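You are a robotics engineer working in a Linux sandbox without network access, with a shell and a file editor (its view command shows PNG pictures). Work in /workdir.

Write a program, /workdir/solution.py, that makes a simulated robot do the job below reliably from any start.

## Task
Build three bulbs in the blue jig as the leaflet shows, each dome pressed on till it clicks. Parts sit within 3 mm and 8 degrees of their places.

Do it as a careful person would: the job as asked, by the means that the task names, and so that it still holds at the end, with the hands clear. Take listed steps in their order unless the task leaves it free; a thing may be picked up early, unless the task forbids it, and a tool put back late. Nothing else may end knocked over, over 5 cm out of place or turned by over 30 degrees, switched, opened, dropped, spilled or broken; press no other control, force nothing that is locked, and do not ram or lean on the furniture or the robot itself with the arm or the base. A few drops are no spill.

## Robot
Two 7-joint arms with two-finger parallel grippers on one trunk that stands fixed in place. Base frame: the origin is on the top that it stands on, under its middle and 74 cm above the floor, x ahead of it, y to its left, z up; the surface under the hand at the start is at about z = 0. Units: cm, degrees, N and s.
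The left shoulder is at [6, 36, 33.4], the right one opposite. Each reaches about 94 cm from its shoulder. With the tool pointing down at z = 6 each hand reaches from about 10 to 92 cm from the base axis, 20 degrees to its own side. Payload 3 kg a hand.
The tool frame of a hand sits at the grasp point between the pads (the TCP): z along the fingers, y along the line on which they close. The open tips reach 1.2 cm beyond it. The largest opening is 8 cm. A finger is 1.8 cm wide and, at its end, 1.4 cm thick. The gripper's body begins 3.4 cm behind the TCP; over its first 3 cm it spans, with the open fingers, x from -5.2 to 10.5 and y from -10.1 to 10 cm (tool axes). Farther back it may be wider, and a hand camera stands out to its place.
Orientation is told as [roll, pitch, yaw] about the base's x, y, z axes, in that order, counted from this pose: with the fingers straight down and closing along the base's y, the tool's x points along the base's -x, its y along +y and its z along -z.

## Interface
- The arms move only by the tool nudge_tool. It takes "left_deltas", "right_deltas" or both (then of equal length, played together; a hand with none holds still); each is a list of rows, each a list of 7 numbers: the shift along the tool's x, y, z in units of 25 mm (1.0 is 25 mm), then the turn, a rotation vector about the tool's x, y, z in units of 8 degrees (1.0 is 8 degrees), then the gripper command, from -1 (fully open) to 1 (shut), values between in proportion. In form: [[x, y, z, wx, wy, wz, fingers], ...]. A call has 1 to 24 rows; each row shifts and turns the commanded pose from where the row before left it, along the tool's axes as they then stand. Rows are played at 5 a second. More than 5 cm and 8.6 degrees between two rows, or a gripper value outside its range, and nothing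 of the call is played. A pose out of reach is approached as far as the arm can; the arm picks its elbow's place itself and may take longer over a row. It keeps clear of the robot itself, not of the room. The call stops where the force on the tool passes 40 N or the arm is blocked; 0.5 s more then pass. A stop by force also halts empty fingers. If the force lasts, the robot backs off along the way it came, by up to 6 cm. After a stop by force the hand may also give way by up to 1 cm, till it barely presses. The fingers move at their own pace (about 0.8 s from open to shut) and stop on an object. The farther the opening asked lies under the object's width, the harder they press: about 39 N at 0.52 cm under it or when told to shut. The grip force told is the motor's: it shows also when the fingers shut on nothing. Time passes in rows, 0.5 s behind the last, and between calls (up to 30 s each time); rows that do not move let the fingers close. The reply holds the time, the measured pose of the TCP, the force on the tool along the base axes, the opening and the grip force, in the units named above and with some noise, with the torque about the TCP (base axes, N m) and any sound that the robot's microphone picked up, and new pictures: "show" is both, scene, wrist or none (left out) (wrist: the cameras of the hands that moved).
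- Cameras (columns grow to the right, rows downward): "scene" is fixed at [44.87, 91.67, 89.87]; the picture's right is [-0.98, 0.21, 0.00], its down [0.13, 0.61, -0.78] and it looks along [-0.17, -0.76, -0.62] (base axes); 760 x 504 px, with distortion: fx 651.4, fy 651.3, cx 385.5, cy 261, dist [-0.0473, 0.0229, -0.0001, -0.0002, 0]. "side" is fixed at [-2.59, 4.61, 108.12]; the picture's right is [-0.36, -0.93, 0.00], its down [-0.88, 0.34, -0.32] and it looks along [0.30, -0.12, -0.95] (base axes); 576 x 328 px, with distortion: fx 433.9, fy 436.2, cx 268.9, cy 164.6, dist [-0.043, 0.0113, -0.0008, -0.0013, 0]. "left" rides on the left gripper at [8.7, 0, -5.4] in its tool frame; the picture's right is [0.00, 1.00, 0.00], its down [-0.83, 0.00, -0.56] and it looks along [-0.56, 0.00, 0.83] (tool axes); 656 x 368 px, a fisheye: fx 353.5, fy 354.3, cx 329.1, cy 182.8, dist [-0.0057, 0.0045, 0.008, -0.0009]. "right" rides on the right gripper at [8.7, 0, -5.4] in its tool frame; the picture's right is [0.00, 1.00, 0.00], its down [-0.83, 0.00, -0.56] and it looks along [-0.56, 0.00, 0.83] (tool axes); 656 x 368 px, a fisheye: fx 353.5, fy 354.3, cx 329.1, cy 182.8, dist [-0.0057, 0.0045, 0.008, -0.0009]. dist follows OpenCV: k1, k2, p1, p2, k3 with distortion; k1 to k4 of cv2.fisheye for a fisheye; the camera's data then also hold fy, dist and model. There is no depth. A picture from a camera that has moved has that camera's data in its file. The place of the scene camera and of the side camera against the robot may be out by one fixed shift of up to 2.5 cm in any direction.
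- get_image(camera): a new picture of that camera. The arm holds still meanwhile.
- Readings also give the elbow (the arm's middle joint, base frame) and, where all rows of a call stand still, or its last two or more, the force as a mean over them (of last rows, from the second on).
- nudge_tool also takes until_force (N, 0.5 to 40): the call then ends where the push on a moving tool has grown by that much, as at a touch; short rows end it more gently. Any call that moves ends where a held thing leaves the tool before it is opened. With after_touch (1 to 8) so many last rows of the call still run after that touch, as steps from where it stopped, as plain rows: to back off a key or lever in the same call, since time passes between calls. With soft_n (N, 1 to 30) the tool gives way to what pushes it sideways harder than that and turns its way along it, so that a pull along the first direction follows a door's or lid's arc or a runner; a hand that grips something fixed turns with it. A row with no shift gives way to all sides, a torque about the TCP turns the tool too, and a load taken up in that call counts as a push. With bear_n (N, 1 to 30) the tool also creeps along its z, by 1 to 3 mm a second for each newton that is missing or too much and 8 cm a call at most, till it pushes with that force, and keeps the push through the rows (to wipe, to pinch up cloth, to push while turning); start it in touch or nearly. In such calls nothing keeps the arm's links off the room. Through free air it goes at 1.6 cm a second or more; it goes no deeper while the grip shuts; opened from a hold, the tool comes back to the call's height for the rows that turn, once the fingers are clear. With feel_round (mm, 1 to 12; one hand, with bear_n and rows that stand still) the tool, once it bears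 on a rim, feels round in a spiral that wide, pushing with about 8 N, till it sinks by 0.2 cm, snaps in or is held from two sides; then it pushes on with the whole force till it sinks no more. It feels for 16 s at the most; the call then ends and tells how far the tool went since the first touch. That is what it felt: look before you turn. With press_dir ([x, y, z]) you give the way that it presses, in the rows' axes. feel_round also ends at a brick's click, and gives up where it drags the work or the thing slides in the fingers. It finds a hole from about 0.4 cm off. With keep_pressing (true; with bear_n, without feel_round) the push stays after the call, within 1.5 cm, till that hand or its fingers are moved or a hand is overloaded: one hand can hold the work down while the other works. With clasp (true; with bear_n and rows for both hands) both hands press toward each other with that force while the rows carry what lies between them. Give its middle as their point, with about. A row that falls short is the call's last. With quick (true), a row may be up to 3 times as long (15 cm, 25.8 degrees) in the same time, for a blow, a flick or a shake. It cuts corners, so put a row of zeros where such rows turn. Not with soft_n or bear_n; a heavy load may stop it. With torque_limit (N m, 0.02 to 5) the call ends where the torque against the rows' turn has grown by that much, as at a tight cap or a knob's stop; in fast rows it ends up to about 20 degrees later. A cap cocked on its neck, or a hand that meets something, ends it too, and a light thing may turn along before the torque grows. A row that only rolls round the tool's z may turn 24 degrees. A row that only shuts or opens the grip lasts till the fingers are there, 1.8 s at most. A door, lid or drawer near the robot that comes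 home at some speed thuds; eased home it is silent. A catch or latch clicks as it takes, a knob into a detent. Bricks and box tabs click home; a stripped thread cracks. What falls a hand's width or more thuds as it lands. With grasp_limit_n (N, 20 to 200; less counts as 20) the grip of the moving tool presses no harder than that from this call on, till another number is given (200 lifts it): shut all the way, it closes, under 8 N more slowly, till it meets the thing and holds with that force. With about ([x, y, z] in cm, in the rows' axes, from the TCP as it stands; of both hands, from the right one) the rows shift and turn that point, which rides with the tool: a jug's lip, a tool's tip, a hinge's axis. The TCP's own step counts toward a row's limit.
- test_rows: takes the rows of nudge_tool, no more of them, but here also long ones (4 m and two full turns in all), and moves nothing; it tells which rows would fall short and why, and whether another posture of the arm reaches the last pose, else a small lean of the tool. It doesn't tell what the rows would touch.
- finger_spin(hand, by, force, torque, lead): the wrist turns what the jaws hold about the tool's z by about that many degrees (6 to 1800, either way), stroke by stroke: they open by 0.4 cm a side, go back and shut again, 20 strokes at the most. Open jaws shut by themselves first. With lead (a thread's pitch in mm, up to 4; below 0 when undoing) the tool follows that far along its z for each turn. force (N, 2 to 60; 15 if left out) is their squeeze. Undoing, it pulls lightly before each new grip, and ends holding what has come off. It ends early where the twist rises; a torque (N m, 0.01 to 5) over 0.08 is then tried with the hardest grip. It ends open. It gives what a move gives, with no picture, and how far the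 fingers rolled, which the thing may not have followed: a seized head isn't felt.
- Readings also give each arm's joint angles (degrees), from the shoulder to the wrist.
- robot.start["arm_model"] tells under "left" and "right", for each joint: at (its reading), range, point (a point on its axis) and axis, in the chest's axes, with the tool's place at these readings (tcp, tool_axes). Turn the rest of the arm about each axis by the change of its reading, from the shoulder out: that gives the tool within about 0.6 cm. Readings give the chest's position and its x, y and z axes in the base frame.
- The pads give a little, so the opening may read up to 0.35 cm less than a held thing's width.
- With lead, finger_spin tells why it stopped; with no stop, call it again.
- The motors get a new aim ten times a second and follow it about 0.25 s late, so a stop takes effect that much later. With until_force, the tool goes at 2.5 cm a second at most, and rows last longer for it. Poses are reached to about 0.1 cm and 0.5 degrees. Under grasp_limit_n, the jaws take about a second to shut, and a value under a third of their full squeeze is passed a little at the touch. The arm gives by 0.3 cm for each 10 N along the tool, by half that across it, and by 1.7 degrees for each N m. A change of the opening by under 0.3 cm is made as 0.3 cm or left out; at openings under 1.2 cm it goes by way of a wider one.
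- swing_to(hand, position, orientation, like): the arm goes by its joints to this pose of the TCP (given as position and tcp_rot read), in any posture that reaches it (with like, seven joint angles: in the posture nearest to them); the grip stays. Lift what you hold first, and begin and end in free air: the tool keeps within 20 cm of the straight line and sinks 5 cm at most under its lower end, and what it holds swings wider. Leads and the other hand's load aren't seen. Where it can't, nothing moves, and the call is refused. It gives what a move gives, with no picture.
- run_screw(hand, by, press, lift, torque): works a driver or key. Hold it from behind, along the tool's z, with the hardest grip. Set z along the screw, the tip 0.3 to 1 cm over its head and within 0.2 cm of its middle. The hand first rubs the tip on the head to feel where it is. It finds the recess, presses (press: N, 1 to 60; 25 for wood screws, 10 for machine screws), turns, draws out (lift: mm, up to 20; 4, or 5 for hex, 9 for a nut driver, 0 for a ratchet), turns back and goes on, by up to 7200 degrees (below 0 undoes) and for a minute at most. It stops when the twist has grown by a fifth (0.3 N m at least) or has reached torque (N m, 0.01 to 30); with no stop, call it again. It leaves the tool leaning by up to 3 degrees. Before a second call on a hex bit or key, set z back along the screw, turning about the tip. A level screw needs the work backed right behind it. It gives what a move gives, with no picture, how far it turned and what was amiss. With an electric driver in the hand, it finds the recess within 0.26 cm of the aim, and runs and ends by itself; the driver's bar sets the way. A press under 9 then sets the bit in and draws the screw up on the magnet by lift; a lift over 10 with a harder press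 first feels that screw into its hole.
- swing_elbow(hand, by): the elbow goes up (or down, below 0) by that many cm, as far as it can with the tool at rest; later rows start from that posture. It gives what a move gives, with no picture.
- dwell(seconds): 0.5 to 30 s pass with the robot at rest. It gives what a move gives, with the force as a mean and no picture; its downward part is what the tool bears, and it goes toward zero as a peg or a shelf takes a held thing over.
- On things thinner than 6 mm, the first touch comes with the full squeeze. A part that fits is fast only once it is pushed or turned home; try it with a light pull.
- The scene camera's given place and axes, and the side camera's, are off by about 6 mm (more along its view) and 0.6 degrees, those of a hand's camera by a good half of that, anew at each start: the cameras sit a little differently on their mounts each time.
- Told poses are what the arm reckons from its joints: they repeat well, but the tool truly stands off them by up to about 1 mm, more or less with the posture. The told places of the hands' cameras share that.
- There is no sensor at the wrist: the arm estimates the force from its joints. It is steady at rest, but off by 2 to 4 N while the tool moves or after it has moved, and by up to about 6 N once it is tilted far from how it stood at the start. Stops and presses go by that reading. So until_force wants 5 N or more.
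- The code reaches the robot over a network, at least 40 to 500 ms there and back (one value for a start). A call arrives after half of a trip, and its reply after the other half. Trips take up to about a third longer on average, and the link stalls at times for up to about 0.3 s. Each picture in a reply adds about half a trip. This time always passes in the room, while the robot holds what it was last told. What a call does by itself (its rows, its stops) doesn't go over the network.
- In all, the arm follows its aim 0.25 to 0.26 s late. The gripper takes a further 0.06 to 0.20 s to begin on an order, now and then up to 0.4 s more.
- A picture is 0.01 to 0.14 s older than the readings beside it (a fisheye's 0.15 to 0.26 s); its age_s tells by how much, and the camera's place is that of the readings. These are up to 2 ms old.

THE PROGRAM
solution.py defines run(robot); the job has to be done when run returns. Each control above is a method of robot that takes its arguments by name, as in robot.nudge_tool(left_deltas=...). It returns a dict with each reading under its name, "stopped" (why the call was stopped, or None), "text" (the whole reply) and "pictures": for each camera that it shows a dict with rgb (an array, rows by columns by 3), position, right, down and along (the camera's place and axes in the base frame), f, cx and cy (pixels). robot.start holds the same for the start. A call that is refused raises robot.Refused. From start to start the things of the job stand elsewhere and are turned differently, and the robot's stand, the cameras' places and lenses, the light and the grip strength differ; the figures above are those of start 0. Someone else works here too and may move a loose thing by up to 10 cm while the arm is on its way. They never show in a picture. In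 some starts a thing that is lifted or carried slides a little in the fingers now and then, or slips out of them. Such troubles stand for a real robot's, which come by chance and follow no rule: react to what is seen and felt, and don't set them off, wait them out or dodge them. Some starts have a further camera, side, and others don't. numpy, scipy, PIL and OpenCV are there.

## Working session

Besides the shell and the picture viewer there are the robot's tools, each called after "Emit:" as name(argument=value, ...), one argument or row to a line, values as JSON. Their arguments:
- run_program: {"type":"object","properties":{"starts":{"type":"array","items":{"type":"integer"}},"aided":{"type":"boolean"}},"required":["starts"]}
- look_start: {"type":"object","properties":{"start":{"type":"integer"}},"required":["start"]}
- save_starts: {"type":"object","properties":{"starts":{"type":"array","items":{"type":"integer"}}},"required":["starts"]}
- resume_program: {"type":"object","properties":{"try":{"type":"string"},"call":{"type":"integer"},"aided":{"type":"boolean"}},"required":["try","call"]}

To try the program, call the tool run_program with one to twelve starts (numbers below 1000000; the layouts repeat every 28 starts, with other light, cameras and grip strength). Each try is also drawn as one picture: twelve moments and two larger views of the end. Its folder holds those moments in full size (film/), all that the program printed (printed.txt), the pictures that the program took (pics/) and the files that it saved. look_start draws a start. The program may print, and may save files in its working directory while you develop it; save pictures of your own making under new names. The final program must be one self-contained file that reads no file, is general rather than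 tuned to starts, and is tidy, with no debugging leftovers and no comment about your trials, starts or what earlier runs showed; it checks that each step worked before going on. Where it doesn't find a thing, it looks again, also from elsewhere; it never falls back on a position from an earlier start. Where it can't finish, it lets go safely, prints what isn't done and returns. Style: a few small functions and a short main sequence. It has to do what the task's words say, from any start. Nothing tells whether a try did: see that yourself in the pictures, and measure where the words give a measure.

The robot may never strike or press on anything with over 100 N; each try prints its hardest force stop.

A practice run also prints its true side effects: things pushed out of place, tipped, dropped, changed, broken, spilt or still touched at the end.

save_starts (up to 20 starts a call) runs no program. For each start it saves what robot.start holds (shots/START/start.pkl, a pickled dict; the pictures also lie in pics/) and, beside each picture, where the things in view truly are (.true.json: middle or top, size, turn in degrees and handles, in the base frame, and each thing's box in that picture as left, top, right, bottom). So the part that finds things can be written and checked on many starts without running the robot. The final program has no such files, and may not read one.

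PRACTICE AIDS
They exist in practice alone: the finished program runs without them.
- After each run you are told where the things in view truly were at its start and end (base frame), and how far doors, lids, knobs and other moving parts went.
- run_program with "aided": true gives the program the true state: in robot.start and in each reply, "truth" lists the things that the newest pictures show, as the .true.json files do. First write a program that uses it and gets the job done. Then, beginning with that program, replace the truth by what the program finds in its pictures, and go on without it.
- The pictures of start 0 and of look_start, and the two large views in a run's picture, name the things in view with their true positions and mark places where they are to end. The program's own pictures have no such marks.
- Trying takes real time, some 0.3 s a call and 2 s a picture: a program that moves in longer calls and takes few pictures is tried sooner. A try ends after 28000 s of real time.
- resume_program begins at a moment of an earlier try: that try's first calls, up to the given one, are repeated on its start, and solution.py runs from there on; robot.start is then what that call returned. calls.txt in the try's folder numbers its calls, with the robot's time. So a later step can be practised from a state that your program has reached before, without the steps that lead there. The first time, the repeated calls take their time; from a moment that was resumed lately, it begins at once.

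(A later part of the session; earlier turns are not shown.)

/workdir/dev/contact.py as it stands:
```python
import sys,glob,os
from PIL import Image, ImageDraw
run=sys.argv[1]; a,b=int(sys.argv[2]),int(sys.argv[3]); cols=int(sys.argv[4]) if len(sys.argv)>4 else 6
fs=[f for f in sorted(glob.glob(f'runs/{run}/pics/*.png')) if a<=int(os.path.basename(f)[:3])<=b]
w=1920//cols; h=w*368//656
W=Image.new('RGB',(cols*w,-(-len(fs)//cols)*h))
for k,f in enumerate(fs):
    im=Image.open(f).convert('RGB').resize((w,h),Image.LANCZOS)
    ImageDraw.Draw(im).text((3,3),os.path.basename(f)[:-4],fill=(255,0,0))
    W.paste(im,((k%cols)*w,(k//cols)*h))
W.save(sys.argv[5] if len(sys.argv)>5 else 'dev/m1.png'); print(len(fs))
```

View /workdir/dev/m1.png

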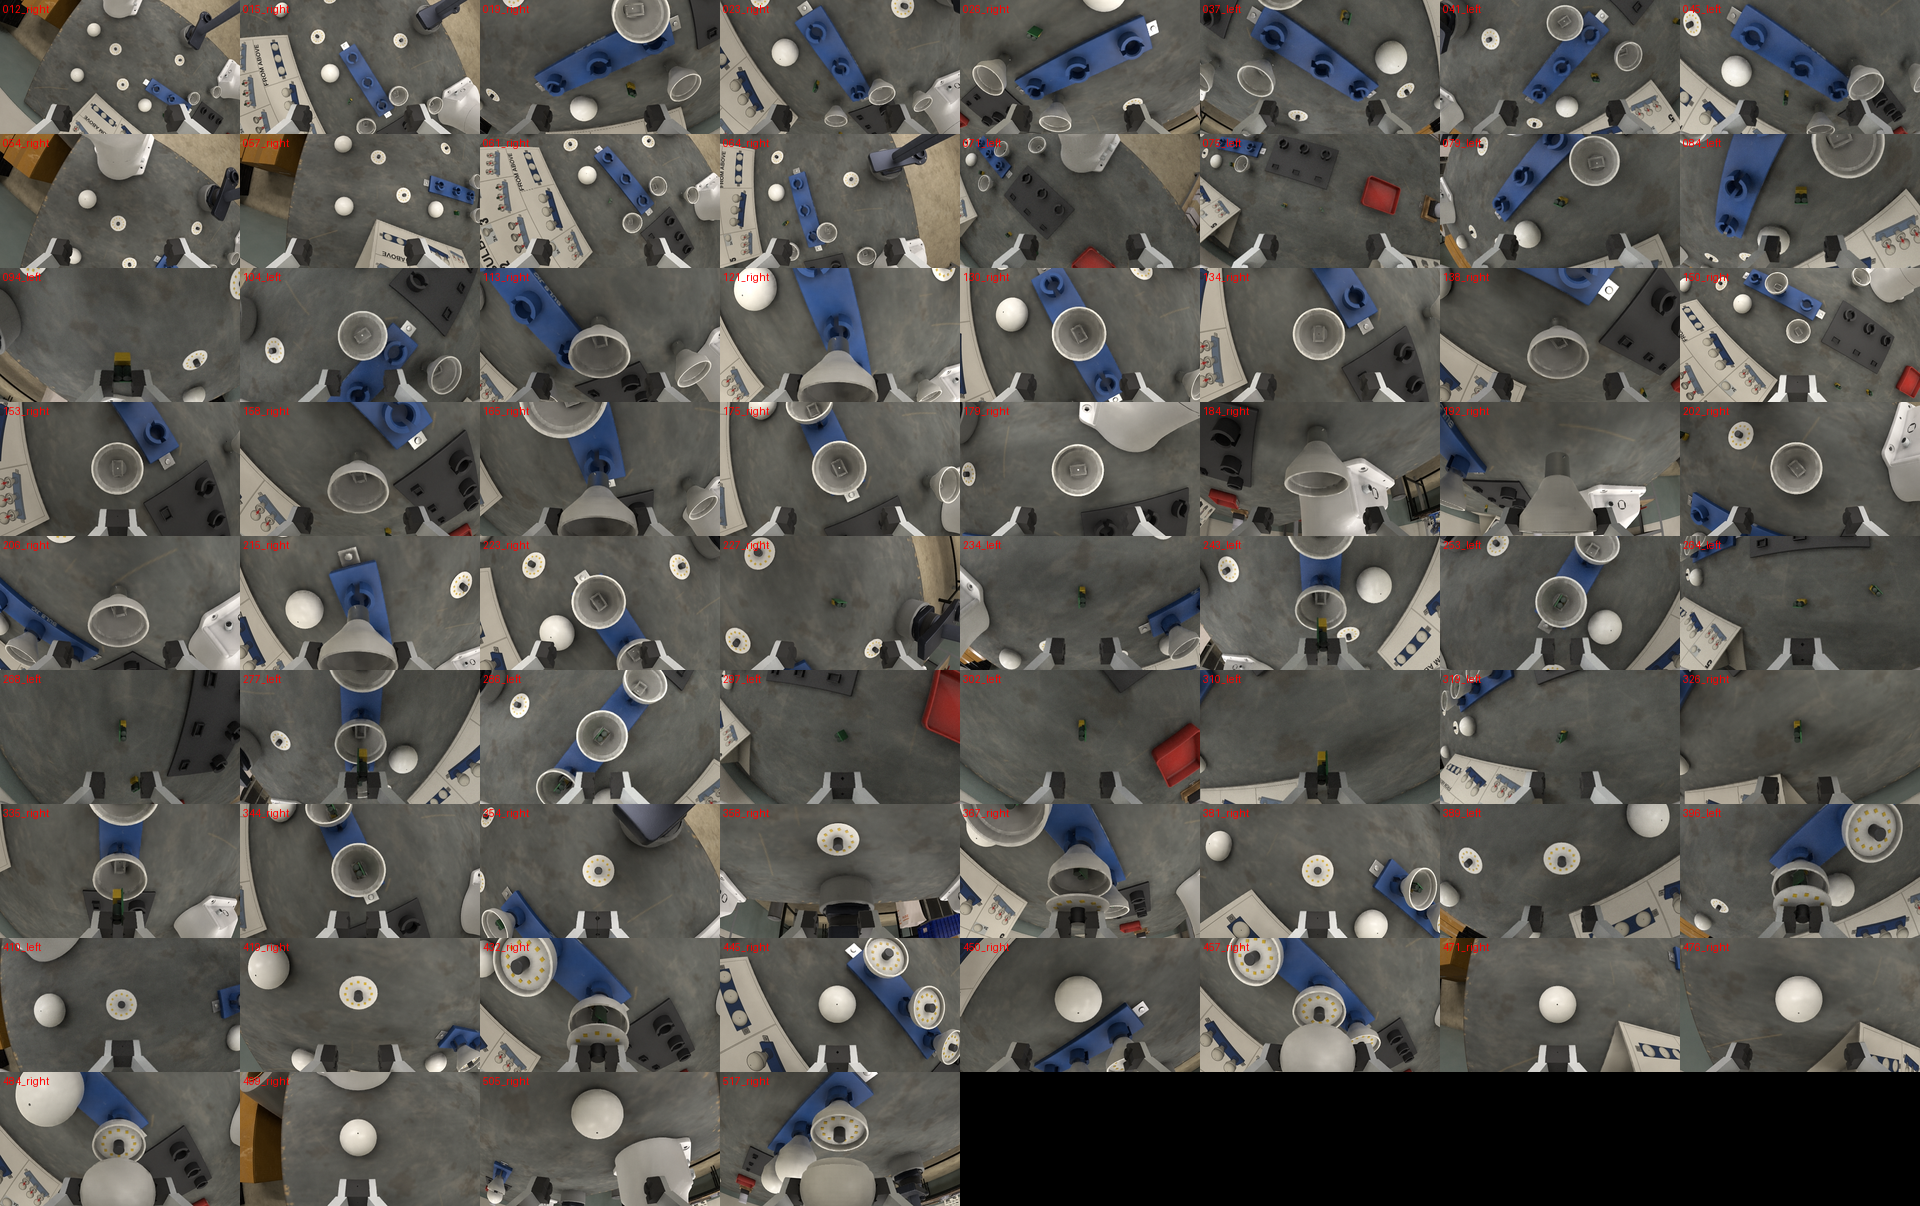

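```bash
cd /workdir; python3 dev/contact.py 052_start512 60 999 9 dev/m1.png; python3 dev/contact.py 052_start510 60 999 9 dev/m2.png; python3 dev/contact.py 052_start508 60 999 9 dev/m3.png
```

```text
65
57
62
```

View /workdir/dev/m1.png

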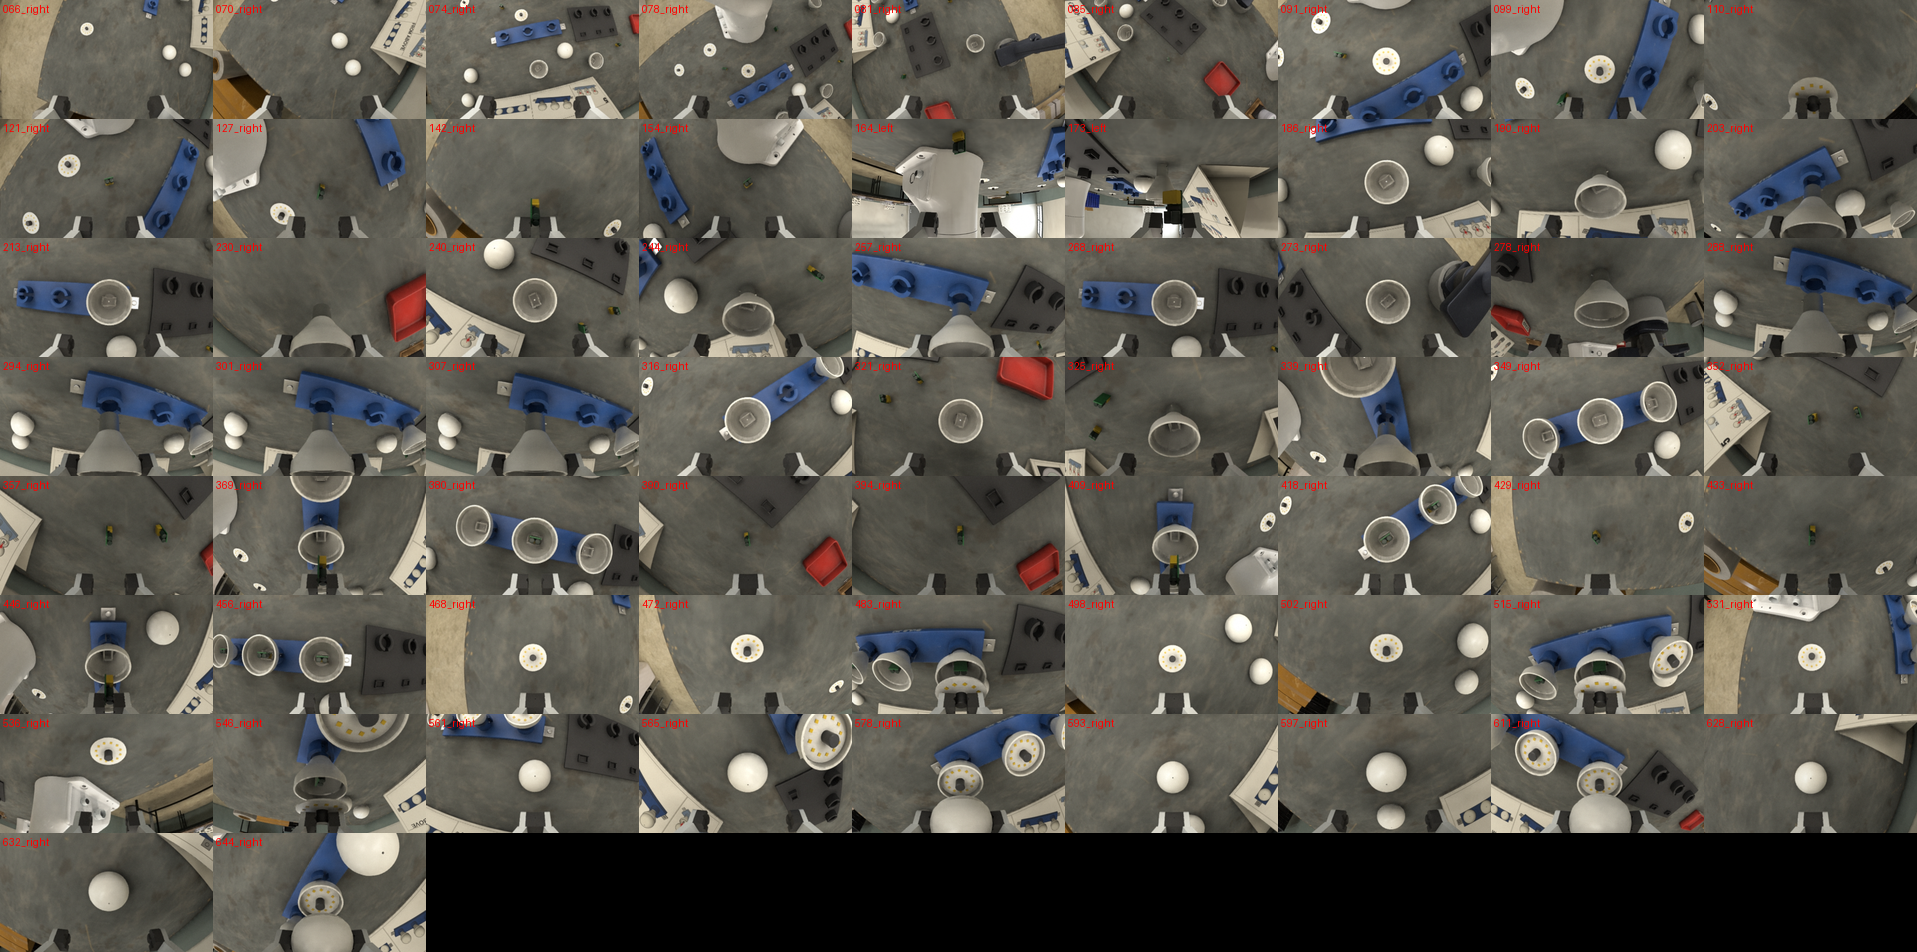

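View /workdir/dev/m2.png

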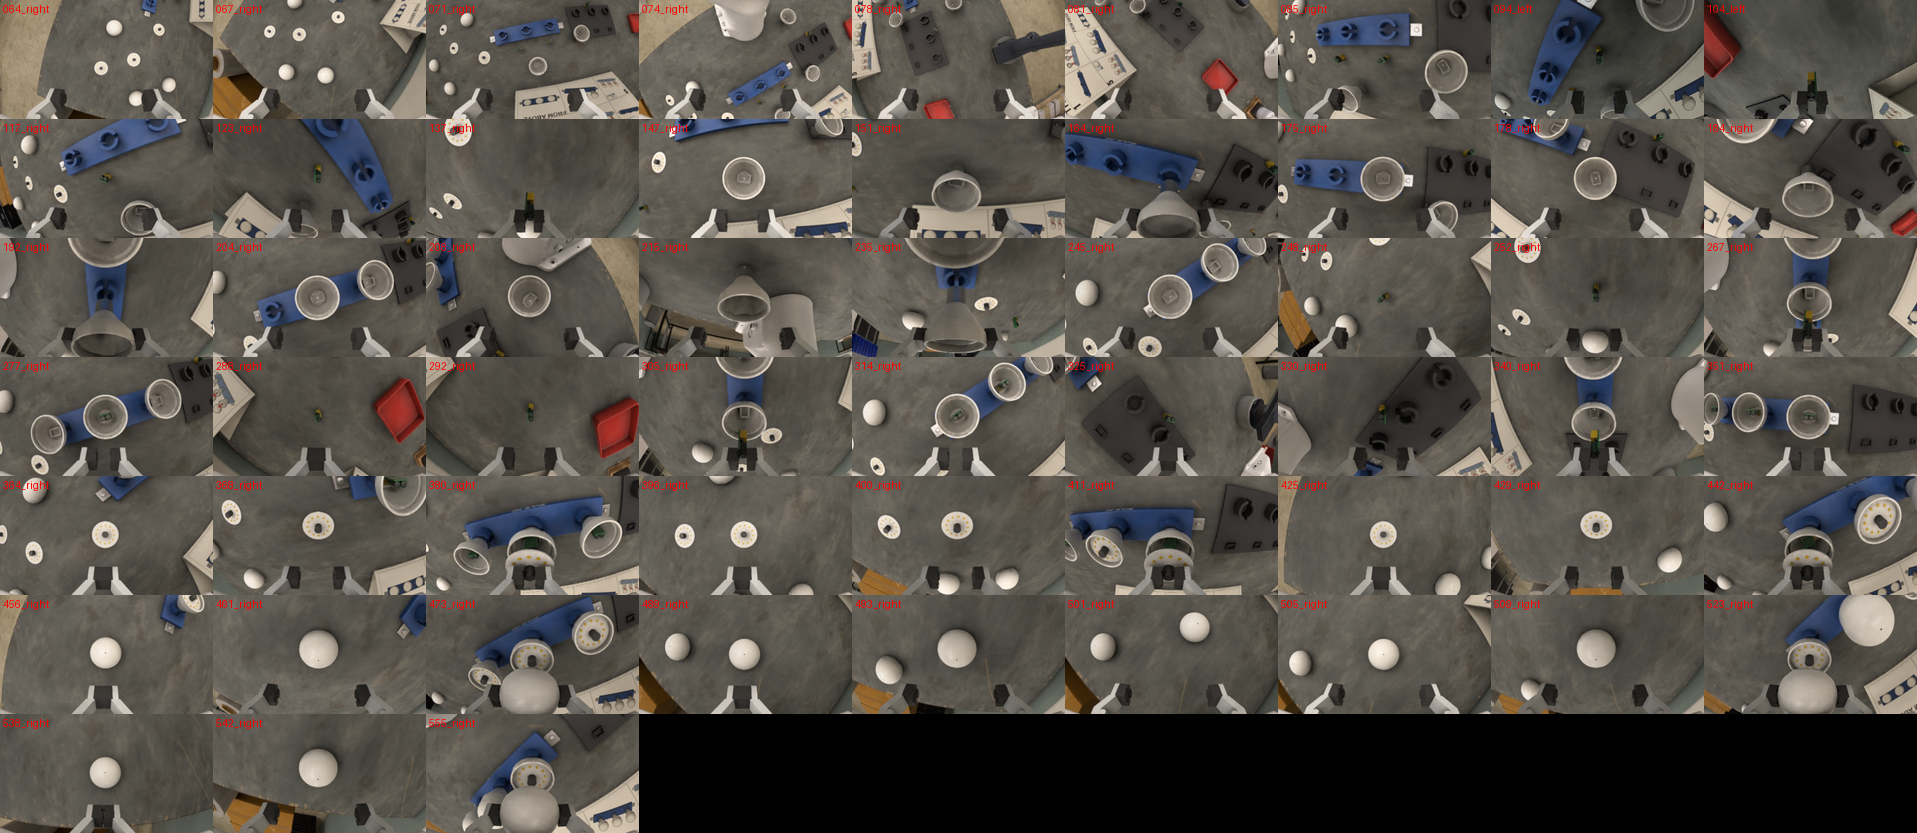

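View /workdir/dev/m3.png

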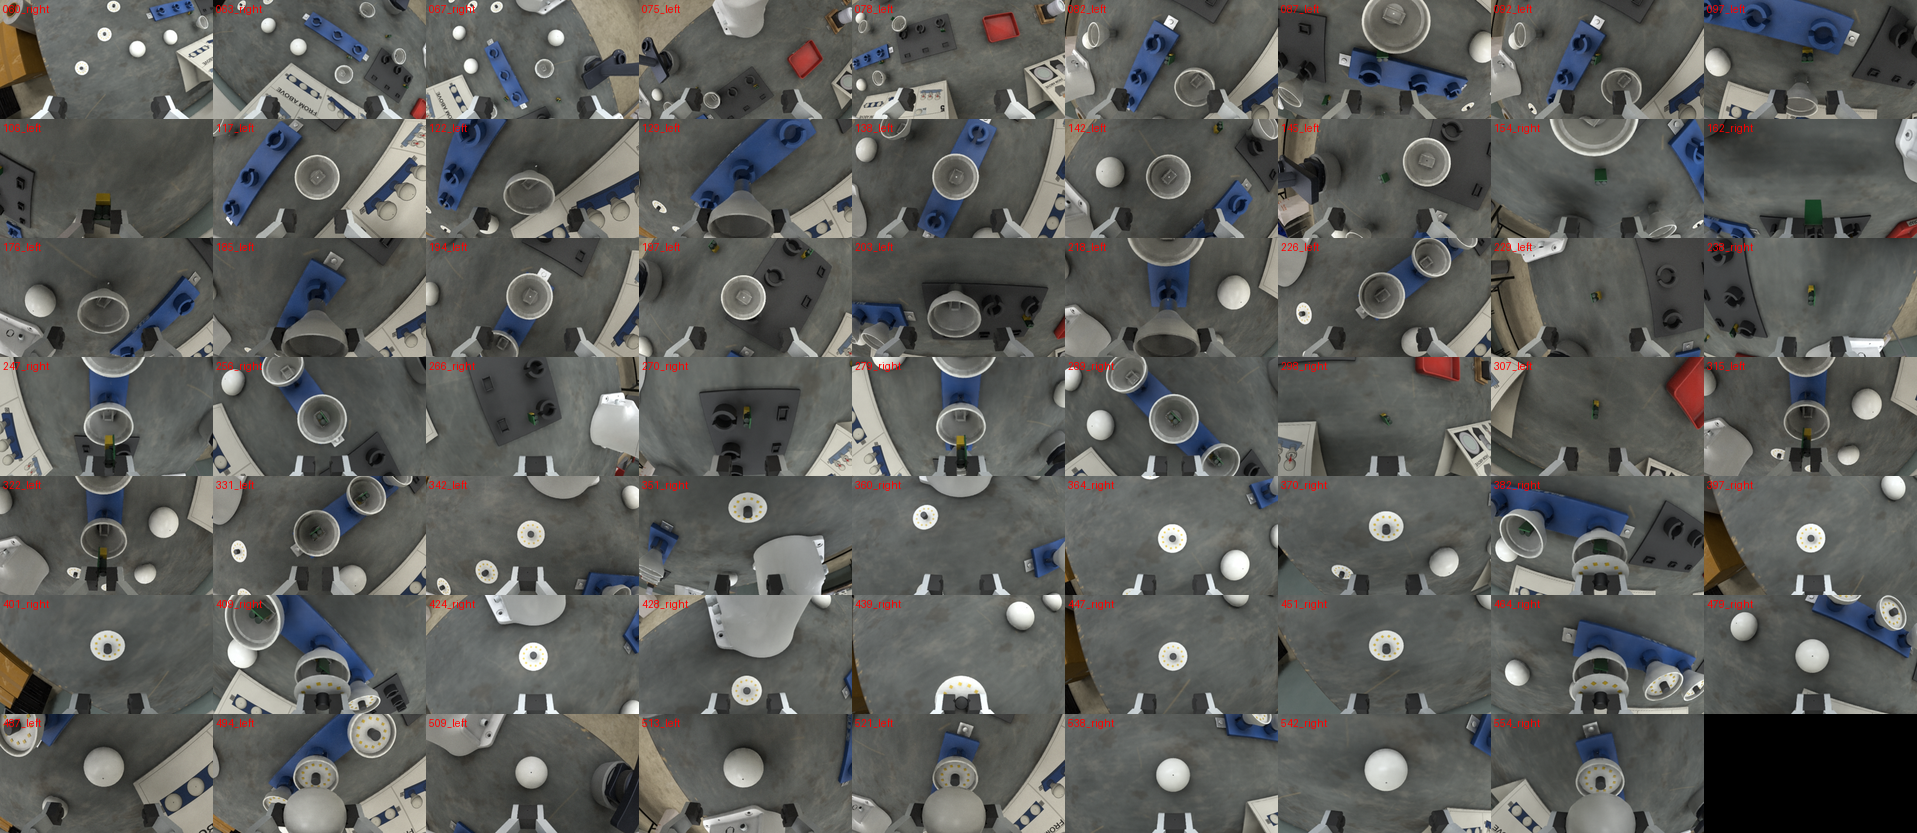

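```bash
cd /workdir; cmp solution.py runs/052_start508/solution.py && echo same
```

```text
same
```

Emit:
run_program(
  starts=[520,521,522,523,524,525,526,527,528,529,530,531],
)

```text
start 520: the program ran to its end; ended at 1058 s after 576 calls; force stops 0; side effects: none; picture: runs/053_start520/film.png
truly, at the start (base frame, cm): bulb body middle [41.3, -26.1, 3.4], turned 100.0 degrees; bulb driver middle [53.1, -10.6, 1.5], turned -151.0 degrees; diode plate middle [24.5, -61.8, 0.7], turned 41.0 degrees; bulb body middle [3.7, -17.2, 3.4], turned -53.0 degrees; bulb driver middle [32.6, -16.2, 2.1], turned 172.0 degrees; diode plate middle [42.0, -44.6, 0.7], turned -86.0 degrees; bulb body middle [33.7, -36.8, 3.4], turned -28.0 degrees; bulb driver middle [17.4, -31.5, 1.5], turned -160.0 degrees; diode plate middle [23.1, -78.2, 0.7], turned 129.0 degrees; opal dome middle [42.8, -67.7, 2.1], turned 92.0 degrees; opal dome middle [20.7, -88.8, 2.1], turned 65.0 degrees; opal dome middle [9.7, -54.3, 2.1], turned -133.0 degrees; leaflet middle [59.3, -41.7, 13.3], turned -85.0 degrees; scrap tray middle [32.2, 16.0, 1.5], turned -90.0 degrees
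truly, at the end (base frame, cm): bulb body middle [29.2, -34.2, 4.6], turned 91.0 degrees; bulb driver middle [29.2, -34.2, 5.5], turned -88.0 degrees; diode plate middle [29.2, -43.0, 7.8], turned 72.0 degrees; bulb body middle [29.2, -51.8, 4.6], turned -90.0 degrees; bulb driver middle [29.2, -43.1, 5.5], turned -89.0 degrees; diode plate middle [29.1, -34.2, 7.8], turned -54.0 degrees; bulb body middle [29.2, -43.0, 4.6], turned -89.0 degrees; bulb driver middle [29.2, -51.8, 5.5], turned -90.0 degrees; diode plate middle [29.2, -51.8, 7.8], turned 125.0 degrees; opal dome middle [29.2, -34.2, 9.4], turned 156.0 degrees; opal dome middle [29.2, -43.0, 9.4], turned 68.0 degrees; opal dome middle [29.2, -51.8, 9.4], turned -163.0 degrees
Trying again, as the left arm was stopped on its way.

start 521: the program ran to its end; ended at 791 s after 448 calls; force stops 0; side effects: none; picture: runs/053_start521/film.png
truly, at the start (base frame, cm): bulb body middle [12.8, -1.1, 3.4], turned -117.0 degrees; bulb driver middle [16.7, 7.4, 1.5], turned 8.0 degrees; diode plate middle [12.6, -17.9, 0.7], turned 159.0 degrees; bulb body middle [34.3, 31.2, 2.0], turned 26.0 degrees; bulb driver middle [10.9, 14.1, 1.5], turned 10.0 degrees; diode plate middle [16.2, -9.8, 0.7], turned 167.0 degrees; bulb body middle [38.8, -2.3, 3.4], turned -133.0 degrees; bulb driver middle [13.4, 10.0, 1.5], turned -10.0 degrees; diode plate middle [19.0, -48.0, 0.7], turned -129.0 degrees; opal dome middle [39.0, -18.4, 2.1], turned -38.0 degrees; opal dome middle [38.9, -40.0, 2.1], turned 93.0 degrees; opal dome middle [52.2, -49.3, 2.1], turned 179.0 degrees; leaflet middle [61.5, -8.7, 13.3], turned -91.0 degrees
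truly, at the end (base frame, cm): bulb body middle [29.2, -4.2, 4.6], turned -91.0 degrees; diode plate middle [29.2, -13.0, 7.8], turned -170.0 degrees; bulb body middle [29.2, -21.8, 4.6], turned -90.0 degrees; diode plate middle [29.2, -4.2, 7.8], turned -163.0 degrees; bulb body middle [29.2, -13.0, 4.6], turned -90.0 degrees; opal dome middle [29.2, -13.0, 9.4], turned 53.0 degrees; opal dome middle [29.2, -4.2, 9.4], turned 123.0 degrees; opal dome middle [29.2, -21.8, 9.4], turned -91.0 degrees

start 522: the program ran to its end; ended at 1071 s after 517 calls; force stops 0; side effects: none; picture: runs/053_start522/film.png
truly, at the start (base frame, cm): bulb body middle [21.3, -25.4, 4.0], turned 171.0 degrees; bulb driver middle [28.5, -48.0, 1.5], turned 138.0 degrees; diode plate middle [35.4, -65.8, 0.7], turned 107.0 degrees; bulb body middle [36.6, -50.2, 3.4], turned 8.0 degrees; bulb driver middle [22.0, -32.3, 2.1], turned 19.0 degrees; diode plate middle [18.4, -88.4, 0.7], turned 113.0 degrees; bulb body middle [8.1, -61.0, 3.4], turned 117.0 degrees; bulb driver middle [29.8, -53.1, 1.5], turned 153.0 degrees; diode plate middle [33.7, -100.2, 0.7], turned -82.0 degrees; opal dome middle [15.9, -74.9, 2.1], turned 2.0 degrees; opal dome middle [27.2, -107.9, 2.1], turned 83.0 degrees; opal dome middle [5.2, -90.0, 2.1], turned -10.0 degrees; leaflet middle [55.1, 28.0, 13.3], turned -90.0 degrees; scrap tray middle [27.2, 1.0, 1.5], turned -90.0 degrees
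truly, at the end (base frame, cm): bulb body middle [24.2, -58.0, 4.6], turned -89.0 degrees; bulb driver middle [24.2, -66.8, 5.5], turned -89.0 degrees; diode plate middle [24.2, -66.8, 7.8], turned -162.0 degrees; bulb body middle [24.2, -66.8, 4.6], turned -89.0 degrees; bulb driver middle [24.2, -49.2, 5.5], turned -91.0 degrees; diode plate middle [24.3, -58.0, 7.8], turned 111.0 degrees; bulb body middle [24.2, -49.2, 4.6], turned 89.0 degrees; bulb driver middle [24.2, -58.0, 5.5], turned -89.0 degrees; diode plate middle [24.2, -49.2, 7.8], turned -26.0 degrees; opal dome middle [24.2, -66.8, 9.4], turned 36.0 degrees; opal dome middle [24.2, -58.0, 9.4], turned 55.0 degrees; opal dome middle [24.2, -49.2, 9.4], turned 49.0 degrees

start 523: the program ran to its end; ended at 811 s after 499 calls; force stops 0; side effects: none; picture: runs/053_start523/film.png
truly, at the start (base frame, cm): bulb body middle [3.7, -15.8, 3.4], turned 148.0 degrees; bulb driver middle [33.0, 1.7, 1.5], turned -175.0 degrees; diode plate middle [48.4, -71.1, 0.7], turned 179.0 degrees; bulb body middle [9.8, -2.7, 3.4], turned -65.0 degrees; bulb driver middle [41.4, -15.3, 1.5], turned -84.0 degrees; diode plate middle [22.7, -61.0, 0.7], turned -131.0 degrees; bulb body middle [26.2, -28.3, 3.4], turned 116.0 degrees; bulb driver middle [43.5, -36.9, 1.5], turned -107.0 degrees; diode plate middle [20.5, -78.6, 0.7], turned 115.0 degrees; opal dome middle [41.9, -48.9, 2.1], turned 101.0 degrees; opal dome middle [36.5, -79.1, 2.1], turned 112.0 degrees; opal dome middle [35.8, -63.3, 2.1], turned 49.0 degrees; leaflet middle [58.2, -32.5, 13.3], turned -93.0 degrees; scrap tray middle [32.2, 16.0, 1.5], turned -90.0 degrees
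truly, at the end (base frame, cm): bulb body middle [29.2, -34.2, 4.6], turned 91.0 degrees; bulb driver middle [29.3, -34.1, 5.5], turned -89.0 degrees; diode plate middle [29.2, -43.0, 7.8], turned -149.0 degrees; bulb body middle [29.2, -51.8, 4.6], turned -91.0 degrees; diode plate middle [29.2, -34.2, 7.8], turned -70.0 degrees; bulb body middle [29.2, -43.0, 4.6], turned 91.0 degrees; bulb driver middle [29.2, -43.0, 5.5], turned -89.0 degrees; diode plate middle [29.2, -51.8, 7.8], turned 144.0 degrees; opal dome middle [29.2, -43.0, 9.4], turned 72.0 degrees; opal dome middle [29.2, -34.2, 9.4], turned 142.0 degrees; opal dome middle [29.2, -51.8, 9.4], turned -12.0 degrees

start 524: the program ran to its end; ended at 783 s after 458 calls; force stops 0; side effects: none; picture: runs/053_start524/film.png
truly, at the start (base frame, cm): bulb body middle [21.9, 19.1, 3.4], turned 178.0 degrees; bulb driver middle [37.8, 7.6, 1.5], turned 46.0 degrees; diode plate middle [30.0, -49.9, 0.7], turned 4.0 degrees; bulb body middle [39.4, -27.6, 3.4], turned -104.0 degrees; bulb driver middle [39.4, -5.6, 1.5], turned 89.0 degrees; diode plate middle [18.1, -28.7, 0.7], turned -106.0 degrees; bulb body middle [15.4, 5.7, 3.4], turned -112.0 degrees; bulb driver middle [24.4, 1.4, 2.1], turned -107.0 degrees; diode plate middle [26.6, -72.3, 0.7], turned -180.0 degrees; opal dome middle [14.6, -16.8, 2.1], turned -165.0 degrees; opal dome middle [44.5, -50.5, 2.1], turned 110.0 degrees; opal dome middle [3.5, -63.3, 2.1], turned 73.0 degrees; leaflet middle [60.4, -10.5, 13.3], turned -85.0 degrees
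truly, at the end (base frame, cm): bulb body middle [29.2, -23.0, 4.6], turned 92.0 degrees; bulb driver middle [29.2, -31.8, 5.5], turned -91.0 degrees; diode plate middle [29.2, -23.0, 7.8], turned 65.0 degrees; bulb body middle [29.2, -14.2, 4.6], turned -89.0 degrees; bulb driver middle [29.2, -23.0, 5.5], turned -88.0 degrees; diode plate middle [29.2, -14.2, 7.8], turned -105.0 degrees; bulb body middle [29.2, -31.8, 4.6], turned -91.0 degrees; bulb driver middle [29.2, -14.2, 5.5], turned -89.0 degrees; diode plate middle [29.2, -31.9, 7.8], turned -121.0 degrees; opal dome middle [29.2, -14.2, 9.4], turned -164.0 degrees; opal dome middle [29.2, -31.8, 9.4], turned 170.0 degrees; opal dome middle [29.2, -23.0, 9.4], turned -136.0 degrees

start 525: the program ran to its end; ended at 870 s after 456 calls; force stops 0; side effects: none; picture: runs/053_start525/film.png
truly, at the start (base frame, cm): bulb body middle [24.9, 28.9, 3.4], turned -130.0 degrees; bulb driver middle [29.8, 46.3, 2.1], turned 179.0 degrees; diode plate middle [38.8, 6.0, 0.7], turned -122.0 degrees; bulb body middle [39.2, 26.2, 3.4], turned 174.0 degrees; bulb driver middle [10.1, 47.3, 1.5], turned -151.0 degrees; diode plate middle [48.5, -3.2, 0.7], turned -53.0 degrees; bulb body middle [18.0, 17.5, 3.4], turned -79.0 degrees; bulb driver middle [9.2, 55.7, 1.5], turned -109.0 degrees; diode plate middle [12.3, -0.2, 0.7], turned 168.0 degrees; opal dome middle [21.1, 4.2, 2.1], turned -166.0 degrees; opal dome middle [31.9, -5.4, 2.1], turned 92.0 degrees; opal dome middle [50.0, -14.5, 2.1], turned 145.0 degrees; leaflet middle [57.0, 25.8, 13.3], turned -88.0 degrees; scrap tray middle [32.2, 76.0, 1.5], turned -90.0 degrees
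truly, at the end (base frame, cm): bulb body middle [29.2, 8.2, 4.6], turned -90.0 degrees; bulb driver middle [29.2, 8.2, 5.5], turned -90.0 degrees; diode plate middle [29.2, 8.2, 7.8], turned -60.0 degrees; bulb body middle [29.2, 25.8, 4.6], turned -88.0 degrees; bulb driver middle [29.2, 17.0, 5.5], turned -90.0 degrees; diode plate middle [29.2, 25.7, 7.8], turned -23.0 degrees; bulb body middle [29.2, 17.0, 4.6], turned -91.0 degrees; bulb driver middle [29.2, 25.8, 5.5], turned -88.0 degrees; diode plate middle [29.2, 17.1, 7.8], turned 77.0 degrees; opal dome middle [29.2, 8.2, 9.4], turned -165.0 degrees; opal dome middle [29.2, 17.0, 9.4], turned 92.0 degrees; opal dome middle [29.2, 25.8, 9.4], turned -154.0 degrees

start 526: the program ran to its end; ended at 730 s after 463 calls; force stops 0; side effects: none; picture: runs/053_start526/film.png
truly, at the start (base frame, cm): bulb body middle [43.7, 21.2, 3.4], turned -109.0 degrees; bulb driver middle [26.0, 20.7, 2.1], turned 126.0 degrees; diode plate middle [40.1, -18.5, 0.7], turned -35.0 degrees; bulb body middle [23.2, -15.1, 3.4], turned 78.0 degrees; bulb driver middle [22.7, 1.0, 1.5], turned 155.0 degrees; diode plate middle [28.7, -31.9, 0.7], turned -180.0 degrees; bulb body middle [23.6, 13.6, 4.0], turned -172.0 degrees; bulb driver middle [29.5, 13.2, 2.1], turned -40.0 degrees; diode plate middle [19.0, -63.1, 0.7], turned 133.0 degrees; opal dome middle [43.5, -35.8, 2.1], turned -88.0 degrees; opal dome middle [3.9, -51.1, 2.1], turned 3.0 degrees; opal dome middle [35.9, -49.4, 2.1], turned -145.0 degrees; leaflet middle [61.0, -13.5, 13.3], turned -87.0 degrees
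truly, at the end (base frame, cm): bulb body middle [29.2, -21.8, 4.6], turned -91.0 degrees; bulb driver middle [29.2, -21.8, 5.5], turned -91.0 degrees; diode plate middle [29.2, -12.9, 7.8], turned 25.0 degrees; bulb body middle [29.2, -13.0, 4.6], turned 90.0 degrees; diode plate middle [29.2, -4.1, 7.8], turned 95.0 degrees; bulb body middle [29.2, -4.2, 4.6], turned 89.0 degrees; bulb driver middle [29.3, -13.0, 5.5], turned -90.0 degrees; diode plate middle [29.2, -21.8, 7.8], turned -76.0 degrees; opal dome middle [29.2, -4.2, 9.4], turned -28.0 degrees; opal dome middle [29.2, -21.8, 9.4], turned -27.0 degrees; opal dome middle [29.2, -13.0, 9.4], turned -55.0 degrees
Trying again, as the fingers have missed the plate.
Trying again, as the plate is gone.

start 527: the program ran to its end; ended at 952 s after 541 calls; force stops 0; side effects: none; picture: runs/053_start527/film.png
truly, at the start (base frame, cm): bulb body middle [41.9, 32.2, 3.4], turned 151.0 degrees; bulb driver middle [38.0, 46.5, 1.5], turned -89.0 degrees; diode plate middle [16.7, -7.2, 0.7], turned 81.0 degrees; bulb body middle [10.8, 6.4, 3.4], turned 156.0 degrees; bulb driver middle [32.6, 12.4, 0.5], turned -150.0 degrees; diode plate middle [19.2, -38.1, 0.7], turned 48.0 degrees; bulb body middle [35.3, -10.0, 2.0], turned 111.0 degrees; bulb driver middle [22.7, 3.0, 1.5], turned -116.0 degrees; diode plate middle [23.1, -22.7, 0.7], turned 180.0 degrees; opal dome middle [44.3, -10.6, 2.1], turned 152.0 degrees; opal dome middle [41.3, -26.6, 2.1], turned 7.0 degrees; opal dome middle [32.9, -40.9, 2.1], turned 69.0 degrees; leaflet middle [61.5, -9.2, 13.3], turned -92.0 degrees
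truly, at the end (base frame, cm): bulb body middle [29.2, -11.8, 4.6], turned -90.0 degrees; bulb driver middle [29.2, 5.8, 5.5], turned -92.0 degrees; diode plate middle [29.2, -11.8, 7.8], turned 55.0 degrees; bulb body middle [29.2, 5.8, 4.6], turned 90.0 degrees; bulb driver middle [29.2, -3.0, 5.5], turned -90.0 degrees; diode plate middle [29.2, 5.8, 7.8], turned 18.0 degrees; bulb body middle [29.2, -3.0, 4.6], turned 90.0 degrees; bulb driver middle [29.2, -11.8, 5.5], turned -89.0 degrees; diode plate middle [29.2, -3.0, 7.8], turned 180.0 degrees; opal dome middle [29.2, 5.8, 9.4], turned -177.0 degrees; opal dome middle [29.2, -11.8, 9.4], turned 7.0 degrees; opal dome middle [29.2, -3.0, 9.4], turned 159.0 degrees
Trying again, as the body is gone.

start 528: the program ran to its end; ended at 856 s after 495 calls; force stops 0; side effects: none; picture: runs/053_start528/film.png
truly, at the start (base frame, cm): bulb body middle [42.9, 19.5, 3.4], turned -34.0 degrees; bulb driver middle [10.7, 19.6, 1.5], turned -134.0 degrees; diode plate middle [16.0, -16.7, 0.7], turned 126.0 degrees; bulb body middle [24.3, -2.3, 3.4], turned 74.0 degrees; bulb driver middle [12.6, -7.6, 1.5], turned 43.0 degrees; diode plate middle [42.1, -14.0, 0.7], turned -38.0 degrees; bulb body middle [23.4, 11.4, 2.0], turned 16.0 degrees; bulb driver middle [17.6, 24.8, 1.5], turned -137.0 degrees; diode plate middle [24.0, -33.0, 0.7], turned -172.0 degrees; opal dome middle [25.0, -24.5, 2.1], turned -85.0 degrees; opal dome middle [39.0, 2.0, 2.1], turned -48.0 degrees; opal dome middle [40.7, -34.3, 2.1], turned -95.0 degrees; leaflet middle [59.1, 3.2, 13.3], turned -90.0 degrees
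truly, at the end (base frame, cm): bulb body middle [29.2, -11.8, 4.6], turned -89.0 degrees; diode plate middle [29.2, -11.8, 7.8], turned 160.0 degrees; bulb body middle [29.2, -3.0, 4.6], turned 90.0 degrees; bulb driver middle [29.2, 5.8, 5.5], turned -88.0 degrees; diode plate middle [29.2, 5.7, 7.8], turned -8.0 degrees; bulb body middle [29.2, 5.8, 4.6], turned 92.0 degrees; bulb driver middle [29.2, -11.8, 5.5], turned -90.0 degrees; diode plate middle [29.2, -3.0, 7.8], turned -113.0 degrees; opal dome middle [29.2, -3.0, 9.4], turned -84.0 degrees; opal dome middle [29.2, -11.8, 9.4], turned 12.0 degrees; opal dome middle [29.2, 5.8, 9.4], turned -63.0 degrees

start 529: the program ran to its end; ended at 796 s after 428 calls; force stops 0; side effects: none; picture: runs/053_start529/film.png
truly, at the start (base frame, cm): bulb body middle [42.6, 6.4, 3.4], turned -44.0 degrees; bulb driver middle [44.6, 14.9, 1.5], turned 13.0 degrees; diode plate middle [44.5, -40.6, 0.7], turned 63.0 degrees; bulb body middle [27.7, 21.8, 4.0], turned -75.0 degrees; bulb driver middle [13.8, -8.3, 1.5], turned -159.0 degrees; diode plate middle [37.9, -57.1, 0.7], turned -150.0 degrees; bulb body middle [28.1, 7.9, 4.0], turned -3.0 degrees; bulb driver middle [19.9, -3.2, 1.5], turned -171.0 degrees; diode plate middle [27.7, -36.8, 0.7], turned 146.0 degrees; opal dome middle [16.1, -21.5, 2.1], turned -81.0 degrees; opal dome middle [23.0, -60.2, 2.1], turned -152.0 degrees; opal dome middle [40.8, -15.3, 2.1], turned 160.0 degrees; leaflet middle [59.9, -12.9, 13.3], turned -95.0 degrees; scrap tray middle [32.2, 46.0, 1.5], turned -90.0 degrees
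truly, at the end (base frame, cm): bulb body middle [29.2, -13.0, 4.6], turned -92.0 degrees; diode plate middle [29.2, -13.1, 7.8], turned 90.0 degrees; bulb body middle [29.2, -21.8, 4.6], turned -90.0 degrees; diode plate middle [29.1, -21.8, 7.8], turned -89.0 degrees; bulb body middle [29.2, -4.2, 4.6], turned -91.0 degrees; diode plate middle [29.3, -4.2, 7.8], turned -155.0 degrees; opal dome middle [29.2, -4.2, 9.4], turned -22.0 degrees; opal dome middle [29.2, -21.8, 9.4], turned -1.0 degrees; opal dome middle [29.2, -13.0, 9.4], turned 128.0 degrees

start 530: the program ran to its end; ended at 865 s after 439 calls; force stops 0; side effects: none; picture: runs/053_start530/film.png
truly, at the start (base frame, cm): bulb body middle [25.2, 14.7, 4.0], turned -139.0 degrees; bulb driver middle [25.4, 36.5, 2.1], turned 29.0 degrees; diode plate middle [11.9, -21.7, 0.7], turned -49.0 degrees; bulb body middle [45.6, 35.5, 3.4], turned 104.0 degrees; bulb driver middle [31.2, 24.8, 2.1], turned -107.0 degrees; diode plate middle [48.0, -36.4, 0.7], turned 168.0 degrees; bulb body middle [14.9, 6.4, 3.4], turned -133.0 degrees; bulb driver middle [18.0, 29.1, 1.5], turned -149.0 degrees; diode plate middle [24.7, -35.2, 0.7], turned -79.0 degrees; opal dome middle [19.1, -10.4, 2.1], turned 85.0 degrees; opal dome middle [36.4, -1.7, 2.1], turned 129.0 degrees; opal dome middle [37.8, -16.6, 2.1], turned 58.0 degrees; leaflet middle [54.1, -8.2, 13.3], turned -92.0 degrees; scrap tray middle [32.2, 56.0, 1.5], turned -90.0 degrees
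truly, at the end (base frame, cm): bulb body middle [29.2, -3.0, 4.6], turned -90.0 degrees; bulb driver middle [29.2, -11.8, 5.5], turned -91.0 degrees; diode plate middle [29.2, -11.8, 7.8], turned -18.0 degrees; bulb body middle [29.2, -11.8, 4.6], turned 90.0 degrees; bulb driver middle [29.2, 5.8, 5.5], turned -89.0 degrees; diode plate middle [29.2, 5.8, 7.8], turned 171.0 degrees; bulb body middle [29.2, 5.8, 4.6], turned -89.0 degrees; bulb driver middle [29.2, -3.0, 5.5], turned -90.0 degrees; diode plate middle [29.3, -3.0, 7.8], turned -18.0 degrees; opal dome middle [29.2, -11.8, 9.4], turned 25.0 degrees; opal dome middle [29.2, 5.8, 9.4], turned -169.0 degrees; opal dome middle [29.2, -3.0, 9.4], turned -31.0 degrees

start 531: the program ran to its end; ended at 821 s after 480 calls; force stops 0; side effects: none; picture: runs/053_start531/film.png
truly, at the start (base frame, cm): bulb body middle [42.7, 6.7, 3.4], turned 121.0 degrees; bulb driver middle [37.7, 3.4, 0.5], turned 94.0 degrees; diode plate middle [23.3, -44.1, 0.7], turned -134.0 degrees; bulb body middle [32.2, 23.3, 3.4], turned 148.0 degrees; bulb driver middle [15.1, 8.3, 1.5], turned 34.0 degrees; diode plate middle [35.6, -41.6, 0.7], turned 179.0 degrees; bulb body middle [28.7, -3.0, 4.0], turned 111.0 degrees; bulb driver middle [43.2, -12.8, 1.5], turned -143.0 degrees; diode plate middle [27.5, -64.1, 0.7], turned 73.0 degrees; opal dome middle [17.2, -22.8, 2.1], turned -26.0 degrees; opal dome middle [39.8, -26.7, 2.1], turned -23.0 degrees; opal dome middle [50.8, -51.3, 2.1], turned 17.0 degrees; leaflet middle [59.6, -20.2, 13.3], turned -89.0 degrees
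truly, at the end (base frame, cm): bulb body middle [29.2, -23.0, 4.6], turned 89.0 degrees; bulb driver middle [29.2, -31.8, 5.5], turned -89.0 degrees; diode plate middle [29.2, -14.2, 7.8], turned -134.0 degrees; bulb body middle [29.2, -31.8, 4.6], turned 91.0 degrees; diode plate middle [29.1, -23.0, 7.8], turned -152.0 degrees; bulb body middle [29.2, -14.2, 4.6], turned 90.0 degrees; diode plate middle [29.3, -31.9, 7.8], turned 164.0 degrees; opal dome middle [29.2, -23.0, 9.4], turned -57.0 degrees; opal dome middle [29.2, -14.2, 9.4], turned 37.0 degrees; opal dome middle [29.2, -31.8, 9.4], turned 48.0 degrees
```

```bash
cd /workdir; python3 - <<'EOF'
from PIL import Image, ImageDraw
W=Image.new('RGB',(4*480,3*320))
for k,s in enumerate(range(520,532)):
    im=Image.open(f'runs/053_start{s}/film.png').convert('RGB').crop((0,600,640,1000)).resize((480,320),Image.LANCZOS)
    ImageDraw.Draw(im).text((5,5),str(s),fill=(255,0,0))
    W.paste(im,((k%4)*480,(k//4)*320))
W.save('dev/m4.png')
EOF
python3 dev/contact.py 053_start521 60 999 9 dev/m1.png; python3 dev/contact.py 053_start529 60 999 9 dev/m2.png; python3 dev/contact.py 053_start520 60 999 9 dev/m3.png
```

```text
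52
50
65
```

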